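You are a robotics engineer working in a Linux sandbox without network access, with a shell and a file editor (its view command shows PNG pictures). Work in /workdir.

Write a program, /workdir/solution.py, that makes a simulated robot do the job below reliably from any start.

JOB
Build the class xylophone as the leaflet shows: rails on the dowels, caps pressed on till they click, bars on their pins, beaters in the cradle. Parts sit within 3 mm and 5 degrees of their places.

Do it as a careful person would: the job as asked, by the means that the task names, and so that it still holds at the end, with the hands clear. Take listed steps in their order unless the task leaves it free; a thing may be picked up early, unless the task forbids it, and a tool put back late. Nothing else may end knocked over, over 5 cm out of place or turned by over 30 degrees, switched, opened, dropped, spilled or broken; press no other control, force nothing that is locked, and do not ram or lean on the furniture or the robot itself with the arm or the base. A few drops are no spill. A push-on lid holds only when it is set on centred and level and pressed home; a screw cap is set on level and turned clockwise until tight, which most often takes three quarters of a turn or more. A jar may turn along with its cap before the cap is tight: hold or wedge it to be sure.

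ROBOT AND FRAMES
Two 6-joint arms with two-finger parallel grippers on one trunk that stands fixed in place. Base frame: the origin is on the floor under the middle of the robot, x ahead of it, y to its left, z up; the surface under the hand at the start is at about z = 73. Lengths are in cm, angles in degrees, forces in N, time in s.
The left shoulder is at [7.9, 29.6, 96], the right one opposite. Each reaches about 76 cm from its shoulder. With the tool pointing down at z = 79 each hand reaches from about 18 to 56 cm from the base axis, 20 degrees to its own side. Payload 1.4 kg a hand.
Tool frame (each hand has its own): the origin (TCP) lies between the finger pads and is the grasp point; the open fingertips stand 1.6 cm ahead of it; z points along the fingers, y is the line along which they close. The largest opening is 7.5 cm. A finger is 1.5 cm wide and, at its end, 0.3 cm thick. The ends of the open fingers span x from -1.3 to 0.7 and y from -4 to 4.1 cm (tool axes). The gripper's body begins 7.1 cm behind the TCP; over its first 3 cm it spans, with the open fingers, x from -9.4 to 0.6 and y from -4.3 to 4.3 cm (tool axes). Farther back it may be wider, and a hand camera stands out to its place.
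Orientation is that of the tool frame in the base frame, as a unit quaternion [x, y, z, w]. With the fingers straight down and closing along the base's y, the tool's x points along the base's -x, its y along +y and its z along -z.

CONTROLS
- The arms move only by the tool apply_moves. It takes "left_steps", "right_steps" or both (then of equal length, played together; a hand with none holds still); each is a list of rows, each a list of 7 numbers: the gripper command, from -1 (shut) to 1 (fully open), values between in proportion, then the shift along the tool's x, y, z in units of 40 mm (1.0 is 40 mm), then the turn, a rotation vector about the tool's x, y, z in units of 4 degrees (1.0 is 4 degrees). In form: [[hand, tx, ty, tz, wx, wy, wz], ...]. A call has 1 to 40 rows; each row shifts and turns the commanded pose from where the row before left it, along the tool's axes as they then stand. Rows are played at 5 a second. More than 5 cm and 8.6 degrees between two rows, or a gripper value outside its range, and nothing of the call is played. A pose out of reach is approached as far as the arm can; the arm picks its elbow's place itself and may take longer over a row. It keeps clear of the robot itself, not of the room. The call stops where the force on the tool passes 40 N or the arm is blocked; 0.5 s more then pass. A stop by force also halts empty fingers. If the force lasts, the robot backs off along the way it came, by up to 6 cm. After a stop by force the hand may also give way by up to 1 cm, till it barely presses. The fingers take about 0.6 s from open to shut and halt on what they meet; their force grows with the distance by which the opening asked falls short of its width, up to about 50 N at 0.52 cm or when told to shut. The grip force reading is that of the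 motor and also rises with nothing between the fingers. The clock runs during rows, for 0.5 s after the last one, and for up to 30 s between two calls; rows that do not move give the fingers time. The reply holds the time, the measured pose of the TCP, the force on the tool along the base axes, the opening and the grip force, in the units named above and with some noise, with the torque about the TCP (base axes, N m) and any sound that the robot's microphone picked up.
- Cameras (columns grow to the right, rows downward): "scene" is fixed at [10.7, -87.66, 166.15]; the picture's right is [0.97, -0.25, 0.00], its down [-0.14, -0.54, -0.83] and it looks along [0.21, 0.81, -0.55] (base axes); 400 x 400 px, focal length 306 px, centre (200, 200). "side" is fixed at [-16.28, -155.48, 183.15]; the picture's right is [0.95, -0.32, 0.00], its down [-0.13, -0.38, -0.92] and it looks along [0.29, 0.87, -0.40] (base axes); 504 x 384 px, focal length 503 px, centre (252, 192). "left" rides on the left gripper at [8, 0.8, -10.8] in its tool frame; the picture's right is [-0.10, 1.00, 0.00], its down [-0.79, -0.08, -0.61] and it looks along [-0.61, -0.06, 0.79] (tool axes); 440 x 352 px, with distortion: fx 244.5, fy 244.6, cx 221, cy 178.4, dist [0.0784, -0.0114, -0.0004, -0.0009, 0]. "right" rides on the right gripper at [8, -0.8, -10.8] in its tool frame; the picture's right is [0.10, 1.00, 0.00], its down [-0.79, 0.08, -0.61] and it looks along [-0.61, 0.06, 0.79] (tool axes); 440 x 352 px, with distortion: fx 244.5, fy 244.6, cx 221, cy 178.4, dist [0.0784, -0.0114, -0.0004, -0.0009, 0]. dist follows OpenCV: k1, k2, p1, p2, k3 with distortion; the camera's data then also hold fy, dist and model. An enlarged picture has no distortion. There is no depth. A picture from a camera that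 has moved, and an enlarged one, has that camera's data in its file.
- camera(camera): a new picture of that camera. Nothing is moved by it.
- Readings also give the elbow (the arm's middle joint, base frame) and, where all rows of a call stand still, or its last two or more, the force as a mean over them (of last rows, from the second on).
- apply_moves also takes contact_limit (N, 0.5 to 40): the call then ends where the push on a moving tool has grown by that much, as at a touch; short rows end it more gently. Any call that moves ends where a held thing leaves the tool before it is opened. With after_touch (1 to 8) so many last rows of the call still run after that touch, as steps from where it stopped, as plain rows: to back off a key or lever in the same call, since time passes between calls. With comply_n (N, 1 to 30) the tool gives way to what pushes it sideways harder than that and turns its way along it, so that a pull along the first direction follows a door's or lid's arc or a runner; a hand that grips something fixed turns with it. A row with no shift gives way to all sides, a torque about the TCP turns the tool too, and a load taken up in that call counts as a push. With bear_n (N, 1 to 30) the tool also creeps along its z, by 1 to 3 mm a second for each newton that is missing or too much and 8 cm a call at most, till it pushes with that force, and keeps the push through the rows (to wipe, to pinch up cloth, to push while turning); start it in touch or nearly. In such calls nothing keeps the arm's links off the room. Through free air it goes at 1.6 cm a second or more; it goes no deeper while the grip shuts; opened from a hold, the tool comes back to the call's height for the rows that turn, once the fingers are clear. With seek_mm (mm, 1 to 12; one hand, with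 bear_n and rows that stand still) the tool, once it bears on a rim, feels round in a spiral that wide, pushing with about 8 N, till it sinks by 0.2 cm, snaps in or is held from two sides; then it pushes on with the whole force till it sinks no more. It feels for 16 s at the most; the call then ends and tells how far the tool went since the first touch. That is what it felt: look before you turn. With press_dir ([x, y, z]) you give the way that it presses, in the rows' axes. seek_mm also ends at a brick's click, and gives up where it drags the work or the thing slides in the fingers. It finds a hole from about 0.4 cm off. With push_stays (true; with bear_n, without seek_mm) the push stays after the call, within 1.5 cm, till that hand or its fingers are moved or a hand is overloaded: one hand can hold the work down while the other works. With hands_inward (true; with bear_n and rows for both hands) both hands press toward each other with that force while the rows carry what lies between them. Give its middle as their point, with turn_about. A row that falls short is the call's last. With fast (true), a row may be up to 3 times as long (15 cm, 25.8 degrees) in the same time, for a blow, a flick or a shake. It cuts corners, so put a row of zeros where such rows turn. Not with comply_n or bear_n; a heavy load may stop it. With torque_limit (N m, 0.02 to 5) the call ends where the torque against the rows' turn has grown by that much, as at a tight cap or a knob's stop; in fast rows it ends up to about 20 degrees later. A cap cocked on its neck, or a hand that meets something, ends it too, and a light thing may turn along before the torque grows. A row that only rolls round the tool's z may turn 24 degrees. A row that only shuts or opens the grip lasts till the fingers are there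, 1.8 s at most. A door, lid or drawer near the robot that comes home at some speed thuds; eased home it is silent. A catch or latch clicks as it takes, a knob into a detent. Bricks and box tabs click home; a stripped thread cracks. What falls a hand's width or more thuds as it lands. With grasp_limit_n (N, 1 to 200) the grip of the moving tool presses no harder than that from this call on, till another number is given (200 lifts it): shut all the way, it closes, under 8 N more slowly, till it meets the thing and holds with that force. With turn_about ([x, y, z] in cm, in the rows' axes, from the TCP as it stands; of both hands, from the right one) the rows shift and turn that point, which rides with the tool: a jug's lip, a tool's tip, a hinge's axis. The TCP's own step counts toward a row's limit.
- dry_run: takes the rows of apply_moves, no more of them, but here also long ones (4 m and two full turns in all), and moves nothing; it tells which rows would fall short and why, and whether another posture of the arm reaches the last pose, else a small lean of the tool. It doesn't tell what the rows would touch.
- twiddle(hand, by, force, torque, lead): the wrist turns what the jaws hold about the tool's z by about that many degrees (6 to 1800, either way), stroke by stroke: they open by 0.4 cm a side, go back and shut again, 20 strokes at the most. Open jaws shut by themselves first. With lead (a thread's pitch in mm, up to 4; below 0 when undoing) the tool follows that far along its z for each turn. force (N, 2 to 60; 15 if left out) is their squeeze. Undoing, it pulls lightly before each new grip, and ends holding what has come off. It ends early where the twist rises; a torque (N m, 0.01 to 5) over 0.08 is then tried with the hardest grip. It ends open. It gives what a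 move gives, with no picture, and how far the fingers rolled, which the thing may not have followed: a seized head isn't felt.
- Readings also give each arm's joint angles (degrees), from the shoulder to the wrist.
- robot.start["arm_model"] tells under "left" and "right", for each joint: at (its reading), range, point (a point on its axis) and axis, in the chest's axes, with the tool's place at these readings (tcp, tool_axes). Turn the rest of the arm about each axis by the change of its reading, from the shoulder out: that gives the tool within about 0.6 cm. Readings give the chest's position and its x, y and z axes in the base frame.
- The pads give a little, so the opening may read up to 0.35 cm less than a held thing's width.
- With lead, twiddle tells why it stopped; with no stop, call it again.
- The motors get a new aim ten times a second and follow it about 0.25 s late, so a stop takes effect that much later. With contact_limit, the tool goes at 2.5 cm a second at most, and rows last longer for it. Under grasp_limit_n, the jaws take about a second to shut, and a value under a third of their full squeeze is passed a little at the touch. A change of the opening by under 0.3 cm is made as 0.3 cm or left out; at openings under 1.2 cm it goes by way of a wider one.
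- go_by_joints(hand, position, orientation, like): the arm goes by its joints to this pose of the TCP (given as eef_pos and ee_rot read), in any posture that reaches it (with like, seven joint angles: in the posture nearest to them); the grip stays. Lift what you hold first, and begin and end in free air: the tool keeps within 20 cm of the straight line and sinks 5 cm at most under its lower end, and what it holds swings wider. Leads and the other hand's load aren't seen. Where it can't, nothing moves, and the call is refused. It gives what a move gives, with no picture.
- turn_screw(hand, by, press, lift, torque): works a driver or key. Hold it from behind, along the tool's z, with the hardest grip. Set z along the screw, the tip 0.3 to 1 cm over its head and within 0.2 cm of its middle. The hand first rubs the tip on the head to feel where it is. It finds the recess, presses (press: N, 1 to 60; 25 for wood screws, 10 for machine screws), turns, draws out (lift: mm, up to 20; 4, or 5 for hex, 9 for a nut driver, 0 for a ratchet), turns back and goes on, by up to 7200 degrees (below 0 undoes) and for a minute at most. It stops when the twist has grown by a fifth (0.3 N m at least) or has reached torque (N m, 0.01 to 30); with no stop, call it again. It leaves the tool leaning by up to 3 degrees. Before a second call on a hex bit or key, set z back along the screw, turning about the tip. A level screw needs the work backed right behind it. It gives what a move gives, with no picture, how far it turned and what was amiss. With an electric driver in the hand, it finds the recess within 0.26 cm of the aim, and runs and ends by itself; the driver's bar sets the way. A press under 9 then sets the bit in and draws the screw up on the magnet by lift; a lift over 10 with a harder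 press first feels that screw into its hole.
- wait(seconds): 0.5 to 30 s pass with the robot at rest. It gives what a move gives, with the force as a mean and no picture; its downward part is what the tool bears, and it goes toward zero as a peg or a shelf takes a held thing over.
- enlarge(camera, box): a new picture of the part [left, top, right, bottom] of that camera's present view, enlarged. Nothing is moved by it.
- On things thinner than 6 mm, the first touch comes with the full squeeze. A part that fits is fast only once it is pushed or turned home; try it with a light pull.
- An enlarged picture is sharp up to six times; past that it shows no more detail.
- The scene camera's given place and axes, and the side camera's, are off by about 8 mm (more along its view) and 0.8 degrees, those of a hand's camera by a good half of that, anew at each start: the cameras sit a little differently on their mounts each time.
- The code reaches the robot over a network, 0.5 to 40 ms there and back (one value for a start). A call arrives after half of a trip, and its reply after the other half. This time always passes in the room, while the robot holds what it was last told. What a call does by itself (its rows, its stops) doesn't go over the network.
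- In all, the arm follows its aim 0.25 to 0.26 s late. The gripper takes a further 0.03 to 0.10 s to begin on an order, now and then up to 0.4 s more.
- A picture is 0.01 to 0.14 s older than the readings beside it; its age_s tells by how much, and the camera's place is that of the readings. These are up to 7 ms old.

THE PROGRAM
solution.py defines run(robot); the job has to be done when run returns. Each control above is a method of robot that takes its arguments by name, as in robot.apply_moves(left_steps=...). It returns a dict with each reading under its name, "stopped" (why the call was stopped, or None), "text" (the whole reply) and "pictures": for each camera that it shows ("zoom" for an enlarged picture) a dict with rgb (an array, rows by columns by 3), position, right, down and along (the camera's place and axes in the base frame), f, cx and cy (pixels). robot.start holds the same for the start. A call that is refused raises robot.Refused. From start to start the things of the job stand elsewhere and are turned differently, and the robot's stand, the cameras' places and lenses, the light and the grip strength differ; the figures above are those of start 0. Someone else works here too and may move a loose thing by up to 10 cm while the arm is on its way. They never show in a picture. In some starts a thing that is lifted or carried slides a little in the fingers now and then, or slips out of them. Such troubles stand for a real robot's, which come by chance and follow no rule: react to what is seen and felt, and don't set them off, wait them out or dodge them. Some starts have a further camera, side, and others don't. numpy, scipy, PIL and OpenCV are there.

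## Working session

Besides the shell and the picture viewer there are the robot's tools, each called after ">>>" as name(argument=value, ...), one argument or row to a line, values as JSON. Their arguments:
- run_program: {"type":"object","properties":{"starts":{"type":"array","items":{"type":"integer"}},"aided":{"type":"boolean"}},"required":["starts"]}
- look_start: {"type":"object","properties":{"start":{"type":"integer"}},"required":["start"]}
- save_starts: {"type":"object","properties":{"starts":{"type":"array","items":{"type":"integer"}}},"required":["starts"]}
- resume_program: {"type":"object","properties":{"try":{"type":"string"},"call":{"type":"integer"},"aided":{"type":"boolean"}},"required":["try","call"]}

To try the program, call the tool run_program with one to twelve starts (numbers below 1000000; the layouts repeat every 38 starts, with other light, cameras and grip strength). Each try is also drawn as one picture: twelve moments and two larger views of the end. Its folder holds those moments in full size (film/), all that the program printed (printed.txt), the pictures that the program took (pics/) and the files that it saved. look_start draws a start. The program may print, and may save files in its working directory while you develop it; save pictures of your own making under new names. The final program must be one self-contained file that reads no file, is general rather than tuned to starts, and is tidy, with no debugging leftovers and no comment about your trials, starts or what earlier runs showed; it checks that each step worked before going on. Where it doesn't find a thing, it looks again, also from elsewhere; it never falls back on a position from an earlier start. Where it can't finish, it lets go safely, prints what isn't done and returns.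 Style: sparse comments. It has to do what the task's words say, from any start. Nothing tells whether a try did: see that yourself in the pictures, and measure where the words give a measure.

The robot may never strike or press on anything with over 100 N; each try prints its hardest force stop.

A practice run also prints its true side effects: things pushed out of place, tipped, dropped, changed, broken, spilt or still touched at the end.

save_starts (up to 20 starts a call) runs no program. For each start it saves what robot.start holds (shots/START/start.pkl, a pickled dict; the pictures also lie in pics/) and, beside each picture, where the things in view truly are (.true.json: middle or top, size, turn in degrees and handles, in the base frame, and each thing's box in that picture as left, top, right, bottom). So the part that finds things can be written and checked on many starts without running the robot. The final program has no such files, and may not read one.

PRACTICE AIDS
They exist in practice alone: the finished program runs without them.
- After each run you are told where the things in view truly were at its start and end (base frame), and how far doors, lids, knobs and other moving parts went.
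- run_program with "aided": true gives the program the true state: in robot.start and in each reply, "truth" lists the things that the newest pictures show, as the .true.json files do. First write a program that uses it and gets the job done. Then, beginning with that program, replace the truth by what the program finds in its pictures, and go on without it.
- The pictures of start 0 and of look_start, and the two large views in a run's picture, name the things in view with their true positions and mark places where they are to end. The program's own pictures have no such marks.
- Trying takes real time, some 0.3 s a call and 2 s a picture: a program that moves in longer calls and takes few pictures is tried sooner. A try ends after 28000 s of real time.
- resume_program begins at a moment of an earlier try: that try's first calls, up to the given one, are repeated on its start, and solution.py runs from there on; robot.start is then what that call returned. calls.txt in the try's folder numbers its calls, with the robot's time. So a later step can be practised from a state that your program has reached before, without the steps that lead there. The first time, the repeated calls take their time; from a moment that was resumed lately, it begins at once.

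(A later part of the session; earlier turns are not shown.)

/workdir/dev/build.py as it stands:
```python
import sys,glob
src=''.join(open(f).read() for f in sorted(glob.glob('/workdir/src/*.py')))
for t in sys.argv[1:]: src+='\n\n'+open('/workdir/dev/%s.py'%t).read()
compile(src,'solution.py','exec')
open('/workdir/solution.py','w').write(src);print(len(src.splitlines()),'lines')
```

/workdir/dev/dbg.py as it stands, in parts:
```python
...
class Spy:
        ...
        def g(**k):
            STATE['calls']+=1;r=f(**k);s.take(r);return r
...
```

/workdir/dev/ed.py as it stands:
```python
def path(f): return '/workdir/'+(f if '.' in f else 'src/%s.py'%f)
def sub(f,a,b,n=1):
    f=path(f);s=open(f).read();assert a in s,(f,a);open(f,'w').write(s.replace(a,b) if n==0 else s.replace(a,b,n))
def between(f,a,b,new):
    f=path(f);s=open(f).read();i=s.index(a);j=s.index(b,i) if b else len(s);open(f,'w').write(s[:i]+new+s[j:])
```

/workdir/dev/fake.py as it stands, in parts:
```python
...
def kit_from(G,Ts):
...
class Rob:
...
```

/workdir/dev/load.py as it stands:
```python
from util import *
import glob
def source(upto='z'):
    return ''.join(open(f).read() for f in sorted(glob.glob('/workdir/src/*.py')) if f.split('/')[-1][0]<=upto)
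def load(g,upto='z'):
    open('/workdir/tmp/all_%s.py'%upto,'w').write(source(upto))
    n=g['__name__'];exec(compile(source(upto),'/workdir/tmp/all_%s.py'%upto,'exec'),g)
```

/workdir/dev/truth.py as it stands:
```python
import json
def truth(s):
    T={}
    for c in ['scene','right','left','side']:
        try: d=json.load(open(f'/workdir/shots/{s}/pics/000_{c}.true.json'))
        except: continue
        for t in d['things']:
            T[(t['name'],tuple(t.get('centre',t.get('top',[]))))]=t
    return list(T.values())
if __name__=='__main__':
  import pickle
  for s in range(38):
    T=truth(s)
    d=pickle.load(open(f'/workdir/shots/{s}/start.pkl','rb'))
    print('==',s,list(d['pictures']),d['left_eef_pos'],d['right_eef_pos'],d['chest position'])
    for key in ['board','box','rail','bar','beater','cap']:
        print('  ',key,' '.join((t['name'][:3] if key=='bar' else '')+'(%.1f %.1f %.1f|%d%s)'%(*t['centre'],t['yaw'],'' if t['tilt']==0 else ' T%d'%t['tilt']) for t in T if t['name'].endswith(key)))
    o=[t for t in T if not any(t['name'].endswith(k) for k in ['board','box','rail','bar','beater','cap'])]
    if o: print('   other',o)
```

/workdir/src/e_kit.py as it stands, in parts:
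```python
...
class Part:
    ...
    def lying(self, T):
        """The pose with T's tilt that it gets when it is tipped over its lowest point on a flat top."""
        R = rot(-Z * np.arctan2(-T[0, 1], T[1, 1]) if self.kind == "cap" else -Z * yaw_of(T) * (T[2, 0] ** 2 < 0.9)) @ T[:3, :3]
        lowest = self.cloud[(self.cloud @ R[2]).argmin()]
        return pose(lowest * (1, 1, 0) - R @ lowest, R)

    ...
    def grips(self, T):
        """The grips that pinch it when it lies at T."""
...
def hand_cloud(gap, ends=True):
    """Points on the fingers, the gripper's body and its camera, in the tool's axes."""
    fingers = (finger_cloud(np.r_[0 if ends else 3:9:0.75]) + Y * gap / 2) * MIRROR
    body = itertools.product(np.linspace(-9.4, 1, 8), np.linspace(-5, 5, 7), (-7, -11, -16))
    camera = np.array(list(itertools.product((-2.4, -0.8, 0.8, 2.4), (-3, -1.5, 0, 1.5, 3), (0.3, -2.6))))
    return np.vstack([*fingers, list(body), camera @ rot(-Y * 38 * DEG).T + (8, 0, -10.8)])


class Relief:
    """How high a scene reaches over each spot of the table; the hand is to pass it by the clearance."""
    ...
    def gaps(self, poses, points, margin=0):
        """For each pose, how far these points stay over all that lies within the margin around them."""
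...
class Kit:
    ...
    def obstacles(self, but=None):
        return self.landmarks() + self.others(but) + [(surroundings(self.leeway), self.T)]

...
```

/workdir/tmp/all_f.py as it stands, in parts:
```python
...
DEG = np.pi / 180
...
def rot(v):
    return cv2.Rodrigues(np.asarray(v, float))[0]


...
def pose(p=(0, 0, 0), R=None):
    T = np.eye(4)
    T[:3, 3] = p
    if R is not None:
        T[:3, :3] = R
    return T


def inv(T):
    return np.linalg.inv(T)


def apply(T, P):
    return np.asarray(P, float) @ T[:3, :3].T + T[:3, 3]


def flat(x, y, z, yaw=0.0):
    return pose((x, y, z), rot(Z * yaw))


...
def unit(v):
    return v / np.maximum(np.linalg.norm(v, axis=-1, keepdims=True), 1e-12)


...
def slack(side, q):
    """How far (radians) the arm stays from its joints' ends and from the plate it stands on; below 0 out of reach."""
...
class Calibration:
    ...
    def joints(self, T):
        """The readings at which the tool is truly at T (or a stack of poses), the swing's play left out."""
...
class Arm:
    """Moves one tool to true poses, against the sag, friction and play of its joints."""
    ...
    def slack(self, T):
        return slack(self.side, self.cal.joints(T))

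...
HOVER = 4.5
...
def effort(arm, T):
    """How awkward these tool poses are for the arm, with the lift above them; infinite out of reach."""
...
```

```bash
cd /workdir/dev; cat > e.py <<'E'
from ed import *
between('e_kit','            axes = [unit(rot(up * a','        if self.kind == "beater" or min','''            angles = [a for a in range(15, 180, 15) if a != 90 and abs(up[2]) < 0.3]
            return [(self.mark, rot(up * a * DEG) @ Z, 2.1, 0.45, 2) for a in angles]
''')
E
python3 e.py; python3 t52.py 0 | tail -3; python3 build.py dbg; python3 - <<'E'
import sys;sys.path.insert(0,'/workdir/dev')
from truth import truth
for k in (27,19): print([(t['name'],t['centre'],t.get('yaw'),t.get('tilt')) for t in truth(k) if 'cap' in t['name']])
E
timeout 560 python3 mock.py 27 "put(max(range(2,6),key=lambda i:kit.parts[i].T[0,3]),16.8,25,30.8,Y,90,-1.2)" | cut -c1-700
```

```text
2 7s None
0 1s (np.float64(10.930797121909919), 'left', np.float64(2.1), array([0.75, 0.75]), array([ 0.64,  0.  , -0.77]), array([44.5 , 17.45, 74.46]), array([0.34, 0.  , 0.94]))
-1 1s (np.float64(10.930797121909919), 'left', np.float64(2.1), array([0.75, 0.75]), array([ 0.64,  0.  , -0.77]), array([44.5 , 17.45, 74.46]), array([0.34, 0.  , 0.94]))
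1968 lines
[('black dowel cap', [46.9, 17.0, 75.0], -103.0, 0), ('black dowel cap', [70.0, 18.5, 73.8], 118.0, 88), ('black dowel cap', [45.4, -42.4, 75.0], 53.0, 0), ('black dowel cap', [33.9, -32.0, 75.0], 71.0, 0)]
[('black dowel cap', [47.7, 24.2, 75.0], 164.0, 0), ('black dowel cap', [37.8, 20.9, 75.0], -88.0, 0), ('black dowel cap', [44.4, -46.6, 75.0], 142.0, 0), ('black dowel cap', [67.9, -42.2, 73.8], 140.0, 88)]
Not finished: the cap can't be taken where it lies. Still to be fitted: cap, red bar, orange bar, yellow bar, green bar, teal bar, blue bar, purple bar, pink bar, beater, beater.
rai@59 rai@106 cap@151 cap@191 cap@232 set0 cap@302 lose cap lose cap lose cap [313 cap can't be taken where it lies] | looks 10 real 106
not in place: ['cap', 'red', 'orange', 'yellow', 'green', 'teal', 'blue', 'purple', 'pink', 'beater', 'beater']
```

```bash
cd /workdir/dev; cat > t54.py <<'E'
from fake import *
k=27;kit=kit_from(globals(),truth(k));r=Rob(k);arms=[Arm(r,h) for h in('left','right')];a=arms[0]
np.set_printoptions(precision=2,suppress=True,linewidth=200)
steps=list(kit.steps());p=kit.parts[5]
for j in range(5): kit.parts[j].T=kit.T@steps[j][1];kit.parts[j].fitted=True
T=p.T=kit.T@flat(float(sys.argv[1]),25,-1.2,30.8*DEG)@p.lying(pose(R=rot(Y*90*DEG)));kit.leeway=0
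relief=Relief(kit.obstacles(p),0);g=p.grips(T);ef=effort(a,T@g.pose);print(apply(T,p.mark))
q=a.cal.joints(T@g.pose);sl=slack(a.side,q);q2=a.cal.joints(pose(Z*HOVER)@T@g.pose);sl2=slack(a.side,q2)
for k in np.flatnonzero((sl>-15*DEG)&(g.width>2)):
    P=T@g.pose[k];c=hand_cloud(3.1,False);gp=relief.gaps(P,c[:,None],.5)
    print('eff %.1f slack %.0f %.0f body %.2f'%(ef[k],sl[k]/DEG,sl2[k]/DEG,gp.min()),c[gp.argmin()],apply(inv(kit.T)@P,c[gp.argmin()]),P[:3,2],q[k]/DEG)
E
python3 t54.py 16.8; grep -n -B2 -A8 "def hand_cloud" ../tmp/src_v1/e_kit.py
```

```text
[70.94 19.14 73.76]
eff inf slack -14 -17 body -29.84 [-9.4   3.33 -7.  ] [28.16 18.98  2.16] [-0.36  0.35 -0.87] [-14.92  91.23 -76.58 101.62 -14.18  25.9 ]
eff inf slack -13 -13 body -28.81 [-9.4   3.33 -7.  ] [27.97 19.16  3.19] [-0.3   0.29 -0.91] [-14.48  90.3  -76.59  97.82 -12.12  27.36]
eff inf slack -13 -13 body -27.82 [-9.4   3.33 -7.  ] [27.72 19.41  4.18] [-0.25  0.24 -0.94] [-13.98  89.46 -76.6   94.03  -9.93  28.69]
eff inf slack -13 -13 body -26.86 [-9.4  5.  -7. ] [28.57 20.91  5.14] [-0.19  0.18 -0.97] [-13.44  88.71 -76.61  90.24  -7.62  29.89]
eff inf slack -13 -13 body -25.95 [-9.4  5.  -7. ] [28.19 21.28  6.05] [-0.12  0.12 -0.98] [-12.86  88.06 -76.62  86.44  -5.19  30.95]
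eff inf slack -13 -13 body -22.53 [-9.4   3.33 -7.  ] [26.59 20.5   6.91] [-0.06  0.06 -1.  ] [-12.23  87.52 -76.63  82.61  -2.65  31.87]
eff inf slack -13 -13 body -20.35 [-9.4   3.33 -7.  ] [26.1  20.98  7.71] [ 0.  0. -1.] [-11.56  87.1  -76.64  78.73  -0.    32.64]
eff inf slack -13 -13 body -14.78 [-9.4   1.67 -7.  ] [24.4  20.31  8.55] [ 0.06 -0.06 -1.  ] [-10.84  86.73 -76.65  74.88   2.75  33.26]
eff inf slack -13 -13 body -12.35 [-9.4   1.67 -7.  ] [23.81 20.88  9.32] [ 0.12 -0.12 -0.98] [-10.09  86.49 -76.66  70.95   5.6   33.7 ]
eff inf slack -13 -13 body -6.66 [-9.4  0.  -7. ] [22.02 20.3  10.01] [ 0.19 -0.18 -0.97] [ -9.3   86.41 -76.67  66.9    8.54  33.97]
eff inf slack -13 -13 body -4.39 [-9.4  0.  -7. ] [21.35 20.95 10.61] [ 0.25 -0.24 -0.94] [ -8.48  86.49 -76.68  62.7   11.54  34.04]
eff inf slack -13 -13 body 1.41 [-9.4  -1.67 -7.  ] [19.49 20.44 11.13] [ 0.3  -0.29 -0.91] [ -7.64  86.76 -76.69  58.32  14.61  33.9 ]
eff inf slack -13 -13 body 2.50 [ 11.49   3.   -11.37] [ 7.47 38.63  4.9 ] [ 0.36 -0.35 -0.87] [ -6.78  87.22 -76.7   53.72  17.73  33.53]
eff inf slack -13 -13 body 1.09 [ 11.49   3.   -11.37] [ 7.19 38.9   3.49] [ 0.41 -0.4  -0.82] [ -5.9   87.91 -76.71  48.84  20.87  32.9 ]
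eff inf slack -13 -13 body -0.35 [ 11.49   3.   -11.37] [ 7.   39.09  2.05] [ 0.46 -0.45 -0.77] [ -5.02  88.82 -76.72  43.63  24.01  31.98]
eff inf slack -13 -13 body -1.82 [ 11.49   3.   -11.37] [ 6.91 39.18  0.58] [ 0.51 -0.49 -0.71] [ -4.15  89.99 -76.73  38.03  27.12  30.73]
eff inf slack 13 13 body -3.30 [ 11.49   3.   -11.37] [ 6.9  39.18 -0.9 ] [ 0.55 -0.53 -0.64] [ -3.28  78.82 -50.88  18.77  30.17  29.12]
eff inf slack -13 -15 body -28.81 [-9.4   1.67 -7.  ] [28.33 20.74  3.19] [-0.37  0.21 -0.91] [-12.4   90.37 -76.58  99.79  -7.03  15.31]
eff inf slack -13 -13 body -27.82 [-9.4   1.67 -7.  ] [28.03 20.91  4.18] [-0.3   0.17 -0.94] [-12.11  89.52 -76.6   95.72  -5.78  16.11]
eff inf slack -13 -13 body -26.86 [-9.4   1.67 -7.  ] [27.64 21.13  5.14] [-0.23  0.13 -0.97] [-11.8   88.76 -76.61  91.58  -4.45  16.84]
eff inf slack -13 -13 body -25.06 [-9.4   1.67 -7.  ] [27.19 21.38  6.05] [-0.15  0.08 -0.98] [-11.46  88.1  -76.62  87.38  -3.04  17.48]
eff inf slack -13 -13 body -20.31 [-9.4  0.  -7. ] [25.84 20.22  6.91] [-0.08  0.04 -1.  ] [-11.1   87.55 -76.63  83.1   -1.56  18.04]
eff inf slack -13 -13 body -17.85 [-9.4  0.  -7. ] [25.25 20.56  7.71] [ 0.  0. -1.] [-10.71  87.12 -76.64  78.71  -0.    18.49]
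eff inf slack -13 -13 body -15.34 [-9.4  0.  -7. ] [24.59 20.93  8.55] [ 0.08 -0.04 -1.  ] [-10.29  86.74 -76.65  74.31   1.62  18.85]
eff inf slack -13 -13 body -12.63 [-9.4  0.  -7. ] [23.87 21.33  9.32] [ 0.15 -0.08 -0.98] [ -9.85  86.51 -76.67  69.78   3.31  19.08]
eff inf slack -13 -13 body -7.49 [-9.4  -1.67 -7.  ] [22.29 20.3  10.01] [ 0.23 -0.13 -0.97] [ -9.38  86.44 -76.68  65.09   5.05  19.2 ]
eff inf slack -13 -13 body -4.67 [-9.4  -1.67 -7.  ] [21.47 20.76 10.61] [ 0.3  -0.17 -0.94] [ -8.89  86.55 -76.69  60.23   6.83  19.17]
eff inf slack -13 -13 body -1.65 [-9.4  -1.67 -7.  ] [20.62 21.23 11.13] [ 0.37 -0.21 -0.91] [ -8.39  86.86 -76.7   55.17   8.66  19.01]
eff inf slack -13 -13 body 2.71 [ 9.71 -3.   -9.09] [ 3.73 29.15  3.81] [ 0.44 -0.24 -0.87] [ -7.87  87.39 -76.71  49.87  10.5   18.69]
eff inf slack -13 -13 body 1.54 [ 9.71 -3.   -9.09] [ 3.46 29.3   2.64] [ 0.5  -0.28 -0.82] [ -7.33  88.16 -76.72  44.31  12.36  18.2 ]
eff inf slack -13 -13 body 0.34 [ 9.71 -3.   -9.09] [ 3.29 29.39  1.44] [ 0.56 -0.31 -0.77] [ -6.8   89.19 -76.73  38.45  14.21  17.53]
eff 5.6 slack 17 15 body -0.87 [ 9.71 -3.   -9.09] [ 3.21 29.44  0.23] [ 0.62 -0.34 -0.71] [ -6.26  76.23 -47.48  17.3   16.03  16.66]
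eff inf slack 29 28 body -2.10 [ 9.71 -3.   -9.09] [ 3.22 29.43 -1.  ] [ 0.67 -0.37 -0.64] [ -5.72  72.   -35.47   4.6   17.8   15.6 ]
eff inf slack -13 -16 body -28.81 [-9.4  -3.33 -7.  ] [27.86 18.97  3.19] [-0.41  0.1  -0.91] [-10.19  90.4  -76.58 100.66  -1.7    3.63]
eff inf slack -13 -13 body -27.82 [-9.4  -1.67 -7.  ] [27.93 20.67  4.18] [-0.33  0.08 -0.94] [-10.12  89.54 -76.59  96.47  -1.4    3.83]
eff inf slack -13 -13 body -26.81 [-9.4  -1.67 -7.  ] [27.5  20.78  5.14] [-0.25  0.06 -0.97] [-10.05  88.78 -76.61  92.19  -1.08   4.01]
eff inf slack -13 -13 body -24.50 [-9.4  -1.67 -7.  ] [26.99 20.91  6.05] [-0.17  0.04 -0.98] [ -9.97  88.11 -76.62  87.81  -0.74   4.17]
eff inf slack -13 -13 body -21.98 [-9.4  -1.67 -7.  ] [26.41 21.05  6.91] [-0.08  0.02 -1.  ] [ -9.88  87.56 -76.63  83.32  -0.38   4.3 ]
eff inf slack -13 -13 body -19.23 [-9.4  -1.67 -7.  ] [25.74 21.22  7.71] [ 0.  0. -1.] [ -9.79  87.13 -76.64  78.71  -0.     4.41]
eff inf slack -13 -13 body -16.45 [-9.4  -1.67 -7.  ] [25.01 21.41  8.55] [ 0.08 -0.02 -1.  ] [ -9.68  86.75 -76.65  74.05   0.39   4.5 ]
eff inf slack -13 -13 body -12.35 [-9.4  -3.33 -7.  ] [23.81 19.99  9.32] [ 0.17 -0.04 -0.98] [ -9.58  86.52 -76.67  69.24   0.8    4.55]
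eff inf slack -13 -13 body -9.44 [-9.4  -3.33 -7.  ] [22.96 20.21 10.01] [ 0.25 -0.06 -0.97] [ -9.46  86.46 -76.68  64.26   1.23   4.58]
eff inf slack -13 -13 body -6.33 [-9.4  -3.33 -7.  ] [22.05 20.44 10.61] [ 0.33 -0.08 -0.94] [ -9.34  86.58 -76.69  59.1    1.66   4.56]
eff inf slack -13 -13 body -3.04 [-9.4  -3.33 -7.  ] [21.1  20.68 11.13] [ 0.41 -0.1  -0.91] [ -9.22  86.91 -76.7   53.73   2.11   4.51]
eff inf slack -13 -13 body 0.17 [-9.4  -3.33 -7.  ] [20.12 20.93 11.56] [ 0.48 -0.12 -0.87] [ -9.09  87.48 -76.71  48.14   2.56   4.43]
eff inf slack -13 -13 body 1.54 [ 9.71 -3.   -9.09] [ 2.85 25.64  2.64] [ 0.56 -0.14 -0.82] [ -8.96  88.29 -76.73  42.29   3.01   4.29]
eff 5.6 slack 5 2 body 0.34 [ 9.71 -3.   -9.09] [ 2.66 25.69  1.44] [ 0.62 -0.16 -0.77] [ -8.83  80.71 -58.98  27.1    3.46   4.12]
eff 5.2 slack 23 22 body -0.87 [ 9.71 -3.   -9.09] [ 2.57 25.71  0.23] [ 0.69 -0.17 -0.71] [ -8.7   73.33 -41.    11.48   3.9    3.9 ]
eff inf slack 34 34 body -2.10 [ 9.71 -3.   -9.09] [ 2.58 25.71 -1.  ] [ 0.74 -0.19 -0.64] [ -8.56  69.72 -30.13  -0.8    4.32   3.63]
eff inf slack -13 -16 body -28.81 [-9.4 -5.  -7. ] [29.12 20.31  3.19] [-0.42 -0.01 -0.91] [ -7.96  90.39 -76.58 100.46   3.7   -7.95]
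eff inf slack -13 -13 body -27.82 [-9.4 -5.  -7. ] [28.76 20.31  4.18] [-0.34 -0.   -0.94] [ -8.11  89.54 -76.59  96.3    3.04  -8.38]
eff inf slack -13 -13 body -26.86 [-9.4 -5.  -7. ] [28.32 20.3   5.14] [-0.26 -0.   -0.97] [ -8.27  88.77 -76.61  92.05   2.34  -8.77]
eff inf slack -13 -13 body -25.95 [-9.4 -5.  -7. ] [27.8  20.29  6.05] [-0.17 -0.   -0.98] [ -8.45  88.11 -76.62  87.71   1.6   -9.11]
eff inf slack -13 -13 body -24.20 [-9.4 -5.  -7. ] [27.19 20.28  6.91] [-0.09 -0.   -1.  ] [ -8.64  87.56 -76.63  83.27   0.82  -9.41]
eff inf slack -13 -13 body -21.46 [-9.4 -5.  -7. ] [26.51 20.28  7.71] [-0.  0. -1.] [ -8.85  87.13 -76.64  78.71  -0.    -9.65]
eff inf slack -13 -13 body -18.67 [-9.4 -5.  -7. ] [25.75 20.26  8.55] [ 0.09  0.   -1.  ] [ -9.07  86.75 -76.65  74.11  -0.86  -9.83]
eff inf slack -13 -13 body -15.41 [-9.4 -5.  -7. ] [24.93 20.25  9.32] [ 0.17  0.   -0.98] [ -9.3   86.52 -76.67  69.36  -1.75  -9.95]
eff inf slack -13 -13 body -12.49 [-9.4 -5.  -7. ] [24.05 20.24 10.01] [ 0.26  0.   -0.97] [ -9.55  86.45 -76.68  64.45  -2.67 -10.  ]
eff inf slack -13 -13 body -9.11 [-9.4 -5.  -7. ] [23.12 20.23 10.61] [ 0.34  0.   -0.94] [ -9.81  86.57 -76.69  59.36  -3.62  -9.98]
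eff inf slack -13 -13 body -5.81 [-9.4 -5.  -7. ] [22.14 20.21 11.13] [ 0.42  0.01 -0.91] [-10.08  86.9  -76.7   54.06  -4.58  -9.88]
eff inf slack -13 -13 body -2.61 [-9.4 -5.  -7. ] [21.13 20.2  11.56] [ 0.5   0.01 -0.87] [-10.35  87.46 -76.71  48.53  -5.56  -9.69]
eff inf slack -13 -13 body 0.50 [-9.4 -5.  -7. ] [20.08 20.19 11.89] [ 0.57  0.01 -0.82] [-10.64  88.26 -76.72  42.75  -6.54  -9.41]
eff inf slack 2 -2 body 0.34 [ 9.71 -3.   -9.09] [ 3.   21.95  1.44] [ 0.64  0.01 -0.77] [-10.93  81.91 -61.54  28.92  -7.52  -9.04]
eff 5.2 slack 22 21 body -0.87 [ 9.71 -3.   -9.09] [ 2.91 21.95  0.23] [ 0.71  0.01 -0.71] [-11.22  73.94 -42.38  12.76  -8.48  -8.56]
eff inf slack 33 33 body -2.10 [ 9.71 -3.   -9.09] [ 2.93 21.95 -1.  ] [ 0.77  0.01 -0.64] [-11.51  70.22 -31.3    0.4   -9.41  -7.98]
eff inf slack -13 -15 body -10.27 [-0.49 -5.   -7.  ] [22.18 21.4   6.95] [-0.41 -0.12 -0.91] [ -5.79  90.35 -76.59  99.19   8.97 -19.73]
eff inf slack -13 -13 body -8.33 [-0.49 -5.   -7.  ] [21.56 21.22  7.23] [-0.33 -0.09 -0.94] [ -6.15  89.5  -76.6   95.2    7.36 -20.75]
eff inf slack -13 -13 body -10.44 [-1.97 -5.   -7.  ] [22.29 21.43  7.06] [-0.25 -0.07 -0.97] [ -6.55  88.74 -76.61  91.17   5.66 -21.66]
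eff inf slack -13 -13 body -8.21 [-1.97 -5.   -7.  ] [21.65 21.25  7.34] [-0.17 -0.05 -0.98] [ -6.98  88.08 -76.62  87.09   3.87 -22.47]
eff inf slack -13 -13 body -6.33 [-1.97 -5.   -7.  ] [20.98 21.06  7.56] [-0.08 -0.02 -1.  ] [ -7.45  87.54 -76.63  82.95   1.98 -23.17]
eff inf slack -13 -13 body -8.12 [-3.46 -5.   -7.  ] [21.73 21.27  7.71] [-0.  0. -1.] [ -7.95  87.12 -76.64  78.72  -0.   -23.75]
eff inf slack -13 -13 body -5.86 [-3.46 -5.   -7.  ] [21.02 21.07  8.03] [ 0.08  0.02 -1.  ] [ -8.48  86.74 -76.65  74.49  -2.06 -24.2 ]
eff inf slack -13 -13 body -7.29 [-4.94 -5.   -7.  ] [21.71 21.27  8.54] [ 0.17  0.05 -0.98] [ -9.04  86.5  -76.66  70.14  -4.19 -24.51]
eff inf slack -13 -13 body -8.26 [-6.43 -5.   -7.  ] [22.32 21.44  9.24] [ 0.25  0.07 -0.97] [ -9.63  86.43 -76.68  65.65  -6.4  -24.67]
eff inf slack -13 -13 body -5.68 [-6.43 -5.   -7.  ] [21.5  21.21  9.6 ] [ 0.33  0.09 -0.94] [-10.25  86.53 -76.69  61.    -8.66 -24.67]
eff inf slack -13 -13 body -5.89 [-7.91 -5.   -7.  ] [21.95 21.34 10.5 ] [ 0.41  0.12 -0.91] [-10.89  86.83 -76.7   56.14 -10.97 -24.49]
eff inf slack -13 -13 body -5.94 [-9.4 -5.  -7. ] [22.27 21.43 11.56] [ 0.48  0.14 -0.87] [-11.54  87.34 -76.71  51.06 -13.3  -24.12]
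eff inf slack -13 -13 body -2.83 [-9.4 -5.  -7. ] [21.26 21.14 11.89] [ 0.55  0.16 -0.82] [-12.21  88.08 -76.72  45.7  -15.66 -23.54]
eff inf slack -13 -13 body 0.34 [ 9.71 -1.5  -9.09] [ 3.9  19.87  1.44] [ 0.62  0.18 -0.77] [-12.89  89.07 -76.73  40.03 -18.01 -22.74]
eff 6.4 slack 11 10 body -0.87 [ 9.71 -1.5  -9.09] [ 3.81 19.84  0.23] [ 0.68  0.19 -0.71] [-13.56  78.7  -52.88  21.81 -20.32 -21.69]
eff inf slack 24 24 body -2.10 [ 9.71 -1.5  -9.09] [ 3.83 19.85 -1.  ] [ 0.74  0.21 -0.64] [-14.23  73.77 -39.55   8.57 -22.58 -20.38]
eff inf slack -13 -15 body 1.40 [-2.98  1.55 -1.4 ] [18.69 29.06  0.2 ] [-0.4  -0.41 -0.82] [ -0.71  92.09 -76.58  99.75  24.64 -40.81]
eff inf slack -13 -13 body 1.72 [-2.98  1.55 -1.4 ] [18.65 29.02  0.52] [-0.35 -0.36 -0.87] [ -1.33  91.09 -76.59  96.42  21.55 -43.01]
eff inf slack -13 -13 body 2.02 [-2.98  1.55 -1.4 ] [18.59 28.96  0.82] [-0.29 -0.3  -0.91] [ -2.02  90.17 -76.6   93.24  18.29 -45.01]
eff inf slack -13 -13 body 2.32 [-2.98  1.55 -1.4 ] [18.51 28.88  1.12] [-0.24 -0.25 -0.94] [ -2.79  89.34 -76.61  90.18  14.9  -46.81]
eff inf slack -13 -13 body 2.59 [-2.98  1.55 -1.4 ] [18.41 28.78  1.39] [-0.18 -0.19 -0.97] [ -3.61  88.61 -76.62  87.22  11.36 -48.43]
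eff inf slack -13 -13 body 2.85 [-2.98  1.55 -1.4 ] [18.3  28.66  1.65] [-0.12 -0.12 -0.98] [ -4.5   87.98 -76.63  84.35   7.7  -49.87]
eff inf slack -13 -13 body 3.09 [-2.98  1.55 -1.4 ] [18.16 28.52  1.89] [-0.06 -0.06 -1.  ] [ -5.45  87.46 -76.63  81.54   3.91 -51.15]
eff inf slack -13 -13 body -4.03 [ 0.62 -4.85 -6.65] [20.08 21.32  7.36] [-0.  0. -1.] [ -6.46  87.06 -76.64  78.77  -0.   -52.26]
eff inf slack -13 -13 body -3.19 [ 0.15 -4.7  -6.65] [19.83 21.27  7.37] [ 0.06  0.06 -1.  ] [ -7.52  86.7  -76.65  76.12  -4.02 -53.21]
eff inf slack -13 -13 body -3.34 [-0.49 -5.   -7.  ] [19.96 20.97  7.77] [ 0.12  0.12 -0.98] [ -8.62  86.46 -76.66  73.46  -8.14 -54.01]
eff inf slack -13 -13 body -2.21 [ 0.17 -3.69 -4.4 ] [18.55 21.41  5.02] [ 0.18  0.19 -0.97] [ -9.76  86.36 -76.66  70.77 -12.35 -54.63]
eff inf slack -13 -13 body -2.76 [-1.97 -5.   -7.  ] [19.95 20.96  8.07] [ 0.24  0.25 -0.94] [-10.93  86.4  -76.67  68.02 -16.66 -55.08]
eff inf slack -13 -13 body -3.60 [-3.46 -5.   -7.  ] [20.38 21.4   8.62] [ 0.29  0.3  -0.91] [-12.12  86.6  -76.68  65.17 -21.03 -55.34]
eff inf slack -13 -13 body -1.97 [-3.46 -5.   -7.  ] [19.84 20.85  8.59] [ 0.35  0.36 -0.87] [-13.32  86.97 -76.68  62.19 -25.47 -55.38]
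eff inf slack -13 -13 body -2.78 [ 9.71 -3.   -9.09] [ 9.51 13.1   2.64] [ 0.4   0.41 -0.82] [-14.53  87.5  -76.69  59.02 -29.96 -55.18]
eff inf slack -13 -13 body -3.98 [ 9.71 -3.   -9.09] [ 9.38 12.96  1.44] [ 0.45  0.46 -0.77] [-15.72  88.21 -76.69  55.59 -34.47 -54.69]
eff inf slack -13 -13 body -5.19 [ 9.71 -3.   -9.09] [ 9.31 12.89  0.23] [ 0.49  0.51 -0.71] [-16.88  89.1  -76.7   51.83 -39.   -53.85]
eff inf slack -13 -13 body -6.42 [ 9.71 -3.   -9.09] [ 9.32 12.9  -1.  ] [ 0.53  0.55 -0.64] [-18.01  90.19 -76.7   47.63 -43.51 -52.58]
eff inf slack -13 -13 body -8.85 [-9.4  0.  -7. ] [ 8.42 16.28 -2.1 ] [ 0.53  0.55 -0.64] [-23.03  97.18 -76.69  45.14 -45.68 121.07]
eff inf slack -13 -13 body -7.78 [-9.4  0.  -7. ] [ 8.34 16.2  -1.03] [ 0.49  0.51 -0.71] [-22.32  95.48 -76.69  49.71 -41.09 119.59]
eff inf slack -13 -13 body -6.71 [-9.4  0.  -7. ] [ 8.32 16.18  0.04] [ 0.45  0.46 -0.77] [-21.51  93.92 -76.68  53.8  -36.45 118.62]
eff inf slack -13 -13 body -5.64 [-9.4  0.  -7. ] [ 8.37 16.23  1.11] [ 0.4   0.41 -0.82] [-20.61  92.51 -76.68  57.51 -31.78 118.06]
eff inf slack -13 -13 body -4.59 [-9.4  0.  -7. ] [ 8.49 16.35  2.16] [ 0.35  0.36 -0.87] [-19.63  91.23 -76.67  60.96 -27.11 117.83]
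eff inf slack -13 -13 body -3.56 [-9.4  0.  -7. ] [ 8.67 16.54  3.19] [ 0.29  0.3  -0.91] [-18.59  90.11 -76.67  64.2  -22.45 117.88]
eff inf slack -13 -13 body -2.57 [-9.4   1.67 -7.  ] [10.11 15.63  4.18] [ 0.24  0.25 -0.94] [-17.48  89.15 -76.67  67.3  -17.83 118.17]
eff inf slack -13 -13 body -2.77 [ 0.62  4.5  -5.9 ] [19.39 21.11  6.67] [ 0.18  0.19 -0.97] [-16.34  88.33 -76.66  70.28 -13.26 118.69]
eff inf slack -13 -13 body -4.09 [ 1.  5. -7.] [20.31 21.34  7.86] [ 0.12  0.12 -0.98] [-15.16  87.68 -76.65  73.21  -8.75 119.41]
eff inf slack -13 -13 body -2.87 [-0.49  5.   -7.  ] [19.79 20.8   7.69] [ 0.06  0.06 -1.  ] [-13.96  87.19 -76.65  76.09  -4.33 120.33]
eff inf slack -13 -13 body -4.23 [-0.49  5.   -7.  ] [20.29 21.31  7.71] [-0.  0. -1.] [-12.76  86.86 -76.64  78.98  -0.   121.44]
eff inf slack -13 -13 body -2.65 [-1.97  5.   -7.  ] [19.76 20.77  7.9 ] [-0.06 -0.06 -1.  ] [-11.56  86.58 -76.64  81.98   4.22 122.74]
< truncated lines 113-177 >
...77] [-16.57  87.91 -76.64  79.93 -40.05 -93.09]
eff inf slack -13 -13 body -7.04 [ 1. -5. -7.] [20.28 17.58  4.91] [ 0.17  0.69 -0.71] [-17.8   88.6  -76.63  80.86 -44.99 -95.08]
eff inf slack -13 -13 body -7.34 [ 1. -5. -7.] [20.18 17.17  4.33] [ 0.19  0.74 -0.64] [-18.96  89.4  -76.63  82.13 -49.87 -97.38]
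eff inf slack -13 -13 body -10.16 [-9.4  5.  -7. ] [18.86 11.93 -2.1 ] [ 0.19  0.74 -0.64] [-23.82  95.34 -76.62  81.87 -49.15  75.23]
eff inf slack -13 -13 body -8.81 [-9.4  5.  -7. ] [18.83 11.82 -1.03] [ 0.17  0.69 -0.71] [-23.16  94.12 -76.62  80.66 -44.4   77.43]
eff inf slack -13 -13 body -7.74 [-9.4  5.  -7. ] [18.82 11.8   0.04] [ 0.16  0.62 -0.77] [-22.4   92.96 -76.63  79.78 -39.6   79.34]
eff inf slack -13 -13 body -6.77 [ 0.62  4.85 -6.65] [20.75 20.05  6.57] [ 0.14  0.56 -0.82] [-21.54  91.87 -76.63  79.13 -34.75  81.06]
eff inf slack -13 -13 body -6.84 [ 0.62  4.5  -5.9 ] [20.66 21.09  6.22] [ 0.12  0.48 -0.87] [-20.59  90.86 -76.63  78.69 -29.86  82.64]
eff inf slack -13 -13 body -7.14 [ 1.  5. -7.] [21.25 21.42  7.58] [ 0.1   0.41 -0.91] [-19.54  89.94 -76.64  78.41 -24.94  84.11]
eff inf slack -13 -13 body -6.94 [-0.49  5.   -7.  ] [21.08 20.74  7.23] [ 0.08  0.33 -0.94] [-18.42  89.12 -76.64  78.27 -19.99  85.51]
eff inf slack -13 -13 body -7.00 [-0.49  5.   -7.  ] [21.25 21.39  7.45] [ 0.06  0.25 -0.97] [-17.23  88.4  -76.64  78.26 -15.01  86.86]
eff inf slack -13 -13 body -6.83 [-1.97  5.   -7.  ] [21.06 20.65  7.34] [ 0.04  0.17 -0.98] [-15.97  87.8  -76.64  78.36 -10.02  88.2 ]
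eff inf slack -13 -13 body -6.89 [-1.97  5.   -7.  ] [21.23 21.32  7.56] [ 0.02  0.08 -1.  ] [-14.67  87.31 -76.64  78.57  -5.01  89.53]
eff inf slack -13 -13 body -6.18 [-3.46  5.   -7.  ] [21.04 20.57  7.71] [-0.  0. -1.] [-13.32  86.95 -76.64  78.88  -0.    90.88]
eff inf slack -13 -13 body -6.41 [-3.46  5.   -7.  ] [21.22 21.28  8.03] [-0.02 -0.08 -1.  ] [-11.95  86.63 -76.64  79.41   5.01  92.26]
eff inf slack -13 -13 body -5.35 [-4.94  5.   -7.  ] [21.05 20.59  8.54] [-0.04 -0.17 -0.98] [-10.56  86.43 -76.64  80.05  10.    93.7 ]
eff inf slack -13 -13 body -5.59 [-4.94  5.   -7.  ] [21.24 21.36  8.85] [-0.06 -0.25 -0.97] [ -9.16  86.37 -76.64  80.83  14.98  95.21]
eff inf slack -13 -13 body -4.57 [-6.43  5.   -7.  ] [21.1 20.8  9.6] [-0.08 -0.33 -0.94] [ -7.78  86.45 -76.64  81.75  19.92  96.83]
eff inf slack -13 -13 body -3.39 [-7.91  5.   -7.  ] [20.98 20.34 10.5 ] [-0.1  -0.41 -0.91] [ -6.41  86.65 -76.63  82.84  24.81  98.58]
eff inf slack -13 -13 body -3.63 [-7.91  5.   -7.  ] [21.22 21.27 10.82] [-0.12 -0.48 -0.87] [ -5.08  86.99 -76.63  84.13  29.65 100.5 ]
eff inf slack -13 -13 body -2.55 [-9.4  5.  -7. ] [21.16 21.04 11.89] [-0.14 -0.56 -0.82] [ -3.79  87.46 -76.63  85.66  34.42 102.64]
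eff inf slack -13 -13 body 2.60 [ 0.62  1.55 -1.4 ] [19.08 26.87  1.4 ] [-0.16 -0.62 -0.77] [ -2.55  88.06 -76.62  87.49  39.1  105.06]
eff inf slack -13 -13 body 1.43 [ 9.71 -3.   -9.09] [17.61 39.62  0.23] [-0.17 -0.69 -0.71] [ -1.38  88.78 -76.61  89.69  43.68 107.84]
eff inf slack -13 -13 body 0.20 [ 9.71 -3.   -9.09] [17.61 39.6  -1.  ] [-0.19 -0.74 -0.64] [ -0.27  89.63 -76.61  92.36  48.13 111.1 ]
eff inf slack -13 -13 body -2.10 [-9.4  5.  -7. ] [11.87 37.43 -2.1 ] [ 0.01 -0.77 -0.64] [  5.    95.45 -76.63  75.43  49.92 -83.47]
eff inf slack -13 -13 body -1.03 [-9.4  5.  -7. ] [11.87 37.55 -1.03] [ 0.01 -0.71 -0.71] [  4.33  94.2  -76.63  75.19  44.99 -85.02]
eff inf slack -13 -13 body 0.04 [-9.4  5.  -7. ] [11.87 37.58  0.04] [ 0.01 -0.64 -0.77] [  3.54  93.02 -76.64  75.14  40.03 -86.42]
eff inf slack -13 -13 body 1.11 [-9.4  5.  -7. ] [11.87 37.5   1.11] [ 0.01 -0.57 -0.82] [  2.65  91.91 -76.64  75.24  35.06 -87.74]
eff inf slack -13 -13 body 1.72 [-2.98  1.55 -1.4 ] [15.44 29.03  0.52] [ 0.01 -0.5  -0.87] [  1.67  90.88 -76.64  75.47  30.07 -88.99]
eff inf slack -13 -13 body 1.76 [ 9.71 -3.   -9.09] [20.1  20.76 13.15] [ 0.01 -0.42 -0.91] [  0.61  89.94 -76.64  75.81  25.06 -90.21]
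eff inf slack -13 -13 body 1.29 [ 9.71 -3.   -9.09] [20.12 19.6  12.68] [ 0.   -0.34 -0.94] [ -0.54  89.1  -76.64  76.24  20.04 -91.42]
eff inf slack -13 -13 body 0.71 [ 9.71 -3.   -9.09] [20.13 18.49 12.1 ] [ 0.   -0.26 -0.97] [ -1.75  88.38 -76.64  76.77  15.02 -92.64]
eff inf slack -13 -13 body 0.03 [ 9.71 -3.   -9.09] [20.15 17.42 11.42] [ 0.   -0.17 -0.98] [ -3.02  87.77 -76.64  77.38  10.   -93.88]
eff inf slack -13 -13 body -1.01 [ 9.71 -3.   -9.09] [20.16 16.42 10.65] [ 0.   -0.09 -1.  ] [ -4.33  87.29 -76.64  78.09   4.99 -95.15]
eff inf slack -13 -13 body -1.87 [ 9.71 -3.   -9.09] [20.18 15.48  9.8 ] [-0. -0. -1.] [ -5.68  86.93 -76.64  78.9    0.   -96.48]
eff inf slack -13 -13 body -2.70 [ 9.71 -3.   -9.09] [20.19 14.62  8.96] [-0.    0.09 -1.  ] [ -7.05  86.62 -76.64  79.91  -4.97 -97.88]
eff inf slack -13 -13 body -3.61 [ 9.71 -3.   -9.09] [20.2  13.83  8.05] [-0.    0.17 -0.98] [ -8.44  86.44 -76.64  81.04  -9.89 -99.38]
eff inf slack -13 -13 body -5.77 [  1.  -5. -11.] [22.1  21.08 11.18] [-0.    0.26 -0.97] [  -9.81   86.39  -76.64   82.3   -14.77 -100.98]
eff inf slack -13 -13 body -6.13 [  1.  -5. -11.] [22.11 20.08 10.81] [-0.    0.34 -0.94] [ -11.18   86.48  -76.63   83.72  -19.59 -102.72]
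eff inf slack -13 -13 body -10.21 [ 1. -5. -7.] [22.1  20.82  6.74] [-0.01  0.42 -0.91] [ -12.51   86.71  -76.63   85.32  -24.34 -104.63]
eff inf slack -13 -13 body -10.59 [ 1. -5. -7.] [22.11 20.22  6.36] [-0.01  0.5  -0.87] [ -13.81   87.07  -76.62   87.14  -29.   -106.76]
eff inf slack -13 -13 body -11.02 [ 1. -5. -7.] [22.12 19.66  5.93] [-0.01  0.57 -0.82] [ -15.07   87.56  -76.62   89.22  -33.56 -109.14]
eff inf slack -13 -13 body -11.50 [ 1. -5. -7.] [22.12 19.14  5.44] [-0.01  0.64 -0.77] [ -16.26   88.19  -76.61   91.62  -38.   -111.84]
eff inf slack -13 -13 body -12.04 [ 1. -5. -7.] [22.13 18.67  4.91] [-0.01  0.71 -0.71] [ -17.4    88.94  -76.6    94.41  -42.29 -114.93]
eff inf slack -13 -13 body -12.84 [ 11.49  -3.   -11.37] [20.28  8.13 -0.9 ] [-0.01  0.77 -0.64] [ -18.46   89.82  -76.6    97.68  -46.41 -118.52]
eff inf slack -13 -13 body -19.33 [-9.4  5.  -7. ] [22.21 12.85 -2.1 ] [-0.01  0.77 -0.64] [-22.79  95.34 -76.59  96.24 -44.68  55.81]
eff inf slack -13 -13 body -18.25 [-9.4  5.  -7. ] [22.21 12.73 -1.03] [-0.01  0.71 -0.71] [-22.21  94.12 -76.59  93.29 -40.69  59.01]
eff inf slack -13 -13 body -17.18 [-9.4  5.  -7. ] [22.21 12.71  0.04] [-0.01  0.64 -0.77] [-21.54  92.97 -76.6   90.75 -36.56  61.79]
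eff inf slack -13 -13 body -16.11 [-9.4  5.  -7. ] [22.21 12.78  1.11] [-0.01  0.57 -0.82] [-20.78  91.89 -76.61  88.54 -32.31  64.23]
eff inf slack -13 -13 body -15.06 [-9.4  5.  -7. ] [22.21 12.95  2.16] [-0.01  0.5  -0.87] [-19.93  90.9  -76.62  86.61 -27.95  66.4 ]
eff inf slack -13 -13 body -14.04 [-9.4  5.  -7. ] [22.21 13.21  3.19] [-0.01  0.42 -0.91] [-18.99  90.   -76.62  84.91 -23.49  68.35]
eff inf slack -13 -13 body -13.04 [-9.4  5.  -7. ] [22.2  13.56  4.18] [-0.    0.34 -0.94] [-17.97  89.18 -76.63  83.4  -18.94  70.12]
eff inf slack -13 -13 body -12.08 [-9.4  5.  -7. ] [22.2  14.    5.14] [-0.    0.26 -0.97] [-16.87  88.47 -76.63  82.06 -14.31  71.75]
eff inf slack -13 -13 body -11.17 [-9.4  5.  -7. ] [22.19 14.52  6.05] [-0.    0.17 -0.98] [-15.71  87.87 -76.64  80.87  -9.61  73.25]
eff inf slack -13 -13 body -10.31 [-9.4  5.  -7. ] [22.18 15.13  6.91] [-0.    0.09 -1.  ] [-14.48  87.37 -76.64  79.8   -4.83  74.66]
eff inf slack -13 -13 body -9.51 [-9.4  5.  -7. ] [22.17 15.81  7.71] [-0. -0. -1.] [-13.21  87.   -76.64  78.84   0.    75.99]
eff inf slack -13 -13 body -8.78 [-4.94  5.   -7.  ] [22.1  21.01  8.16] [ 0.   -0.09 -1.  ] [-11.89  86.65 -76.65  78.07   4.89  77.26]
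eff inf slack -13 -13 body -8.14 [-6.43  5.   -7.  ] [22.11 20.32  8.8 ] [ 0.   -0.17 -0.98] [-10.54  86.43 -76.65  77.4    9.83  78.49]
eff inf slack -13 -13 body -7.71 [-6.43  5.   -7.  ] [22.1  21.14  9.24] [ 0.   -0.26 -0.97] [ -9.17  86.34 -76.65  76.81  14.8   79.69]
eff inf slack -13 -13 body -6.84 [-7.91  5.   -7.  ] [22.1 20.6 10.1] [ 0.   -0.34 -0.94] [ -7.79  86.38 -76.65  76.31  19.81  80.87]
eff inf slack -13 -13 body -5.81 [-9.4  5.  -7. ] [22.11 20.18 11.13] [ 0.01 -0.42 -0.91] [ -6.41  86.56 -76.65  75.89  24.85  82.06]
eff inf slack -13 -13 body -5.39 [-9.4  5.  -7. ] [22.1  21.2  11.56] [ 0.01 -0.5  -0.87] [ -5.05  86.87 -76.65  75.57  29.9   83.26]
eff inf slack -13 -13 body 2.76 [ 0.62  1.55 -1.4 ] [18.56 27.19  1.56] [ 0.01 -0.57 -0.82] [ -3.71  87.31 -76.65  75.34  34.96  84.5 ]
eff inf slack -13 -13 body 2.60 [ 0.62  1.55 -1.4 ] [18.56 27.34  1.4 ] [ 0.01 -0.64 -0.77] [ -2.42  87.87 -76.65  75.24  40.01  85.81]
eff inf slack -13 -13 body 1.43 [ 9.71 -3.   -9.09] [13.84 39.27  0.23] [ 0.01 -0.71 -0.71] [ -1.17  88.56 -76.65  75.29  45.06  87.21]
eff inf slack -13 -13 body 0.20 [ 9.71 -3.   -9.09] [13.84 39.26 -1.  ] [ 0.01 -0.77 -0.64] [  0.01  89.36 -76.64  75.52  50.1   88.77]
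eff inf slack -13 -13 body -2.44 [ -9.4    3.33 -11.  ] [ 9.63 39.08  0.47] [ 0.21 -0.74 -0.64] [   4.77   96.26  -76.67   56.61   48.86 -106.87]
eff inf slack -13 -13 body -1.04 [ -9.4    3.33 -11.  ] [ 9.66 38.97  1.8 ] [ 0.19 -0.68 -0.71] [   4.06   94.81  -76.67   59.41   43.91 -106.38]
eff inf slack -13 -13 body 0.04 [-9.4   1.67 -7.  ] [12.03 36.72  0.04] [ 0.18 -0.62 -0.77] [   3.24   93.45  -76.67   61.94   38.95 -106.22]
eff inf slack -13 -13 body 1.11 [-9.4   1.67 -7.  ] [12.05 36.65  1.11] [ 0.16 -0.55 -0.82] [   2.32   92.19  -76.66   64.28   33.98 -106.31]
eff inf slack -13 -13 body 1.72 [-2.98  1.55 -1.4 ] [14.49 28.48  0.52] [ 0.14 -0.48 -0.87] [   1.32   91.04  -76.66   66.49   29.02 -106.61]
eff inf slack -13 -13 body 1.25 [ 11.49  -3.   -11.37] [21.31 21.07 15.98] [ 0.12 -0.41 -0.91] [   0.23   90.01  -76.66   68.62   24.08 -107.09]
eff inf slack -13 -13 body -2.32 [ 9.71 -3.   -9.09] [21.45 20.59 12.68] [ 0.09 -0.33 -0.94] [  -0.92   89.11  -76.66   70.69   19.17 -107.72]
eff inf slack -13 -13 body -4.01 [ 9.71 -3.   -9.09] [21.75 19.51 12.1 ] [ 0.07 -0.25 -0.97] [  -2.12   88.34  -76.65   72.73   14.29 -108.51]
eff inf slack -13 -13 body -5.24 [ 9.71 -3.   -9.09] [22.04 18.49 11.42] [ 0.05 -0.17 -0.98] [  -3.37   87.71  -76.65   74.77    9.46 -109.44]
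eff inf slack -13 -13 body -6.85 [ 9.71 -3.   -9.09] [22.31 17.52 10.65] [ 0.02 -0.08 -1.  ] [  -4.64   87.23  -76.65   76.84    4.7  -110.51]
eff inf slack -13 -13 body -8.54 [ 9.71 -3.   -9.09] [22.57 16.62  9.8 ] [-0. -0. -1.] [  -5.93   86.89  -76.64   78.95    0.   -111.73]
eff inf slack -13 -13 body -9.93 [ 9.71 -3.   -9.09] [22.81 15.79  8.96] [-0.02  0.08 -1.  ] [  -7.23   86.6   -76.64   81.22   -4.61 -113.11]
eff inf slack -13 -13 body -11.39 [ 9.71 -3.   -9.09] [23.02 15.04  8.05] [-0.05  0.17 -0.98] [  -8.52   86.45  -76.63   83.58   -9.13 -114.65]
eff inf slack -13 -13 body -12.92 [ 9.71 -3.   -9.09] [23.21 14.36  7.08] [-0.07  0.25 -0.97] [  -9.79   86.46  -76.63   86.05  -13.53 -116.37]
eff inf slack -13 -13 body -14.65 [ 11.49  -3.   -11.37] [24.04 11.42  7.57] [-0.09  0.33 -0.94] [ -11.03   86.61  -76.62   88.66  -17.81 -118.29]
eff inf slack -13 -13 body -16.51 [ 11.49  -3.   -11.37] [24.22 10.81  6.26] [-0.12  0.41 -0.91] [ -12.23   86.9   -76.61   91.43  -21.95 -120.43]
eff inf slack -13 -13 body -18.44 [ 11.49  -3.   -11.37] [24.36 10.31  4.9 ] [-0.14  0.48 -0.87] [ -13.39   87.33  -76.6    94.4   -25.94 -122.83]
eff inf slack -13 -13 body -20.12 [ 11.49  -3.   -11.37] [24.46  9.94  3.49] [-0.16  0.55 -0.82] [ -14.49   87.89  -76.6    97.6   -29.75 -125.5 ]
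eff inf slack -13 -17 body -21.57 [ 11.49  -3.   -11.37] [24.53  9.68  2.05] [-0.18  0.62 -0.77] [ -15.54   88.59  -76.59  101.07  -33.37 -128.48]
eff inf slack -15 -18 body -26.59 [-9.4  5.  -7. ] [25.25 14.5  -1.03] [-0.19  0.68 -0.71] [-20.6   94.25 -76.57 102.58 -34.76  43.81]
eff inf slack -13 -15 body -25.79 [-9.4  5.  -7. ] [25.26 14.47  0.04] [-0.18  0.62 -0.77] [-20.04  93.09 -76.58  99.18 -31.47  46.69]
eff inf slack -13 -13 body -24.45 [-9.4  5.  -7. ] [25.24 14.54  1.11] [-0.16  0.55 -0.82] [-19.4   92.01 -76.59  96.04 -28.01  49.27]
eff inf slack -13 -13 body -23.40 [-9.4  5.  -7. ] [25.19 14.7   2.16] [-0.14  0.48 -0.87] [-18.68  91.01 -76.6   93.12 -24.4   51.59]
eff inf slack -13 -13 body -22.09 [-9.4  5.  -7. ] [25.12 14.95  3.19] [-0.12  0.41 -0.91] [-17.88  90.1  -76.61  90.39 -20.64  53.67]
eff inf slack -13 -13 body -20.82 [-9.4  5.  -7. ] [25.03 15.29  4.18] [-0.09  0.33 -0.94] [-17.01  89.28 -76.62  87.84 -16.75  55.55]
eff inf slack -13 -13 body -19.58 [-9.4  5.  -7. ] [24.91 15.71  5.14] [-0.07  0.25 -0.97] [-16.07  88.56 -76.62  85.42 -12.73  57.24]
eff inf slack -13 -13 body -18.39 [-9.4  5.  -7. ] [24.76 16.22  6.05] [-0.05  0.17 -0.98] [-15.06  87.94 -76.63  83.12  -8.59  58.76]
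eff inf slack -13 -13 body -16.98 [-9.4  5.  -7. ] [24.6  16.8   6.91] [-0.02  0.08 -1.  ] [-13.98  87.43 -76.64  80.92  -4.35  60.12]
eff inf slack -13 -13 body -15.62 [-9.4  5.  -7. ] [24.41 17.46  7.71] [-0. -0. -1.] [-12.85  87.04 -76.64  78.8    0.    61.35]
eff inf slack -13 -13 body -14.23 [-9.4  5.  -7. ] [24.21 18.19  8.55] [ 0.02 -0.08 -1.  ] [-11.67  86.68 -76.65  76.82   4.45  62.44]
eff inf slack -13 -13 body -12.91 [-9.4  5.  -7. ] [23.98 18.98  9.32] [ 0.05 -0.17 -0.98] [-10.45  86.45 -76.65  74.88   8.98  63.4 ]
eff inf slack -13 -13 body -11.38 [-9.4  5.  -7. ] [23.74 19.82 10.01] [ 0.07 -0.25 -0.97] [ -9.19  86.34 -76.66  72.96  13.6   64.24]
eff inf slack -13 -13 body -10.22 [-9.4  5.  -7. ] [23.49 20.72 10.61] [ 0.09 -0.33 -0.94] [ -7.91  86.38 -76.66  71.04  18.29  64.95]
eff inf slack -13 -13 body -4.43 [-9.4   3.33 -7.  ] [21.62 21.21 11.13] [ 0.12 -0.41 -0.91] [ -6.62  86.56 -76.67  69.08  23.05  65.52]
eff inf slack -13 -13 body 1.80 [ 11.49  -3.   -11.37] [ 9.73 39.98  4.9 ] [ 0.14 -0.48 -0.87] [ -5.32  86.89 -76.67  67.07  27.87  65.96]
eff inf slack -13 -13 body 0.39 [ 11.49  -3.   -11.37] [ 9.62 40.35  3.49] [ 0.16 -0.55 -0.82] [ -4.04  87.36 -76.67  64.96  32.73  66.23]
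eff inf slack -13 -13 body -1.05 [ 11.49  -3.   -11.37] [ 9.55 40.6   2.05] [ 0.18 -0.62 -0.77] [ -2.78  87.99 -76.68  62.73  37.62  66.31]
eff inf slack -13 -13 body -2.51 [ 11.49  -3.   -11.37] [ 9.51 40.73  0.58] [ 0.19 -0.68 -0.71] [ -1.55  88.77 -76.68  60.3   42.54  66.17]
eff inf slack -13 -13 body -3.99 [ 11.49  -3.   -11.37] [ 9.51 40.74 -0.9 ] [ 0.21 -0.74 -0.64] [ -0.37  89.7  -76.68  57.6   47.47  65.72]
106-
107-@functools.lru_cache
108:def hand_cloud(gap, ends=True):
109-    """Points on the fingers, the gripper's body and its camera, in the tool's axes."""
110-    fingers = (finger_cloud(np.r_[0 if ends else 3:9:0.75]) + Y * gap / 2) * MIRROR
111-    body = itertools.product(np.linspace(-9.4, 1, 8), np.linspace(-5, 5, 7), (-7, -11, -16))
112-    camera = np.array(list(itertools.product((-2.4, -0.8, 0.8, 2.4), (-3, -1.5, 0, 1.5, 3), (0.3, -2.6))))
113-    return np.vstack([*fingers, list(body), camera @ rot(-Y * 38 * DEG).T + (8, 0, -10.8)])
114-
115-
116-class Relief:
```

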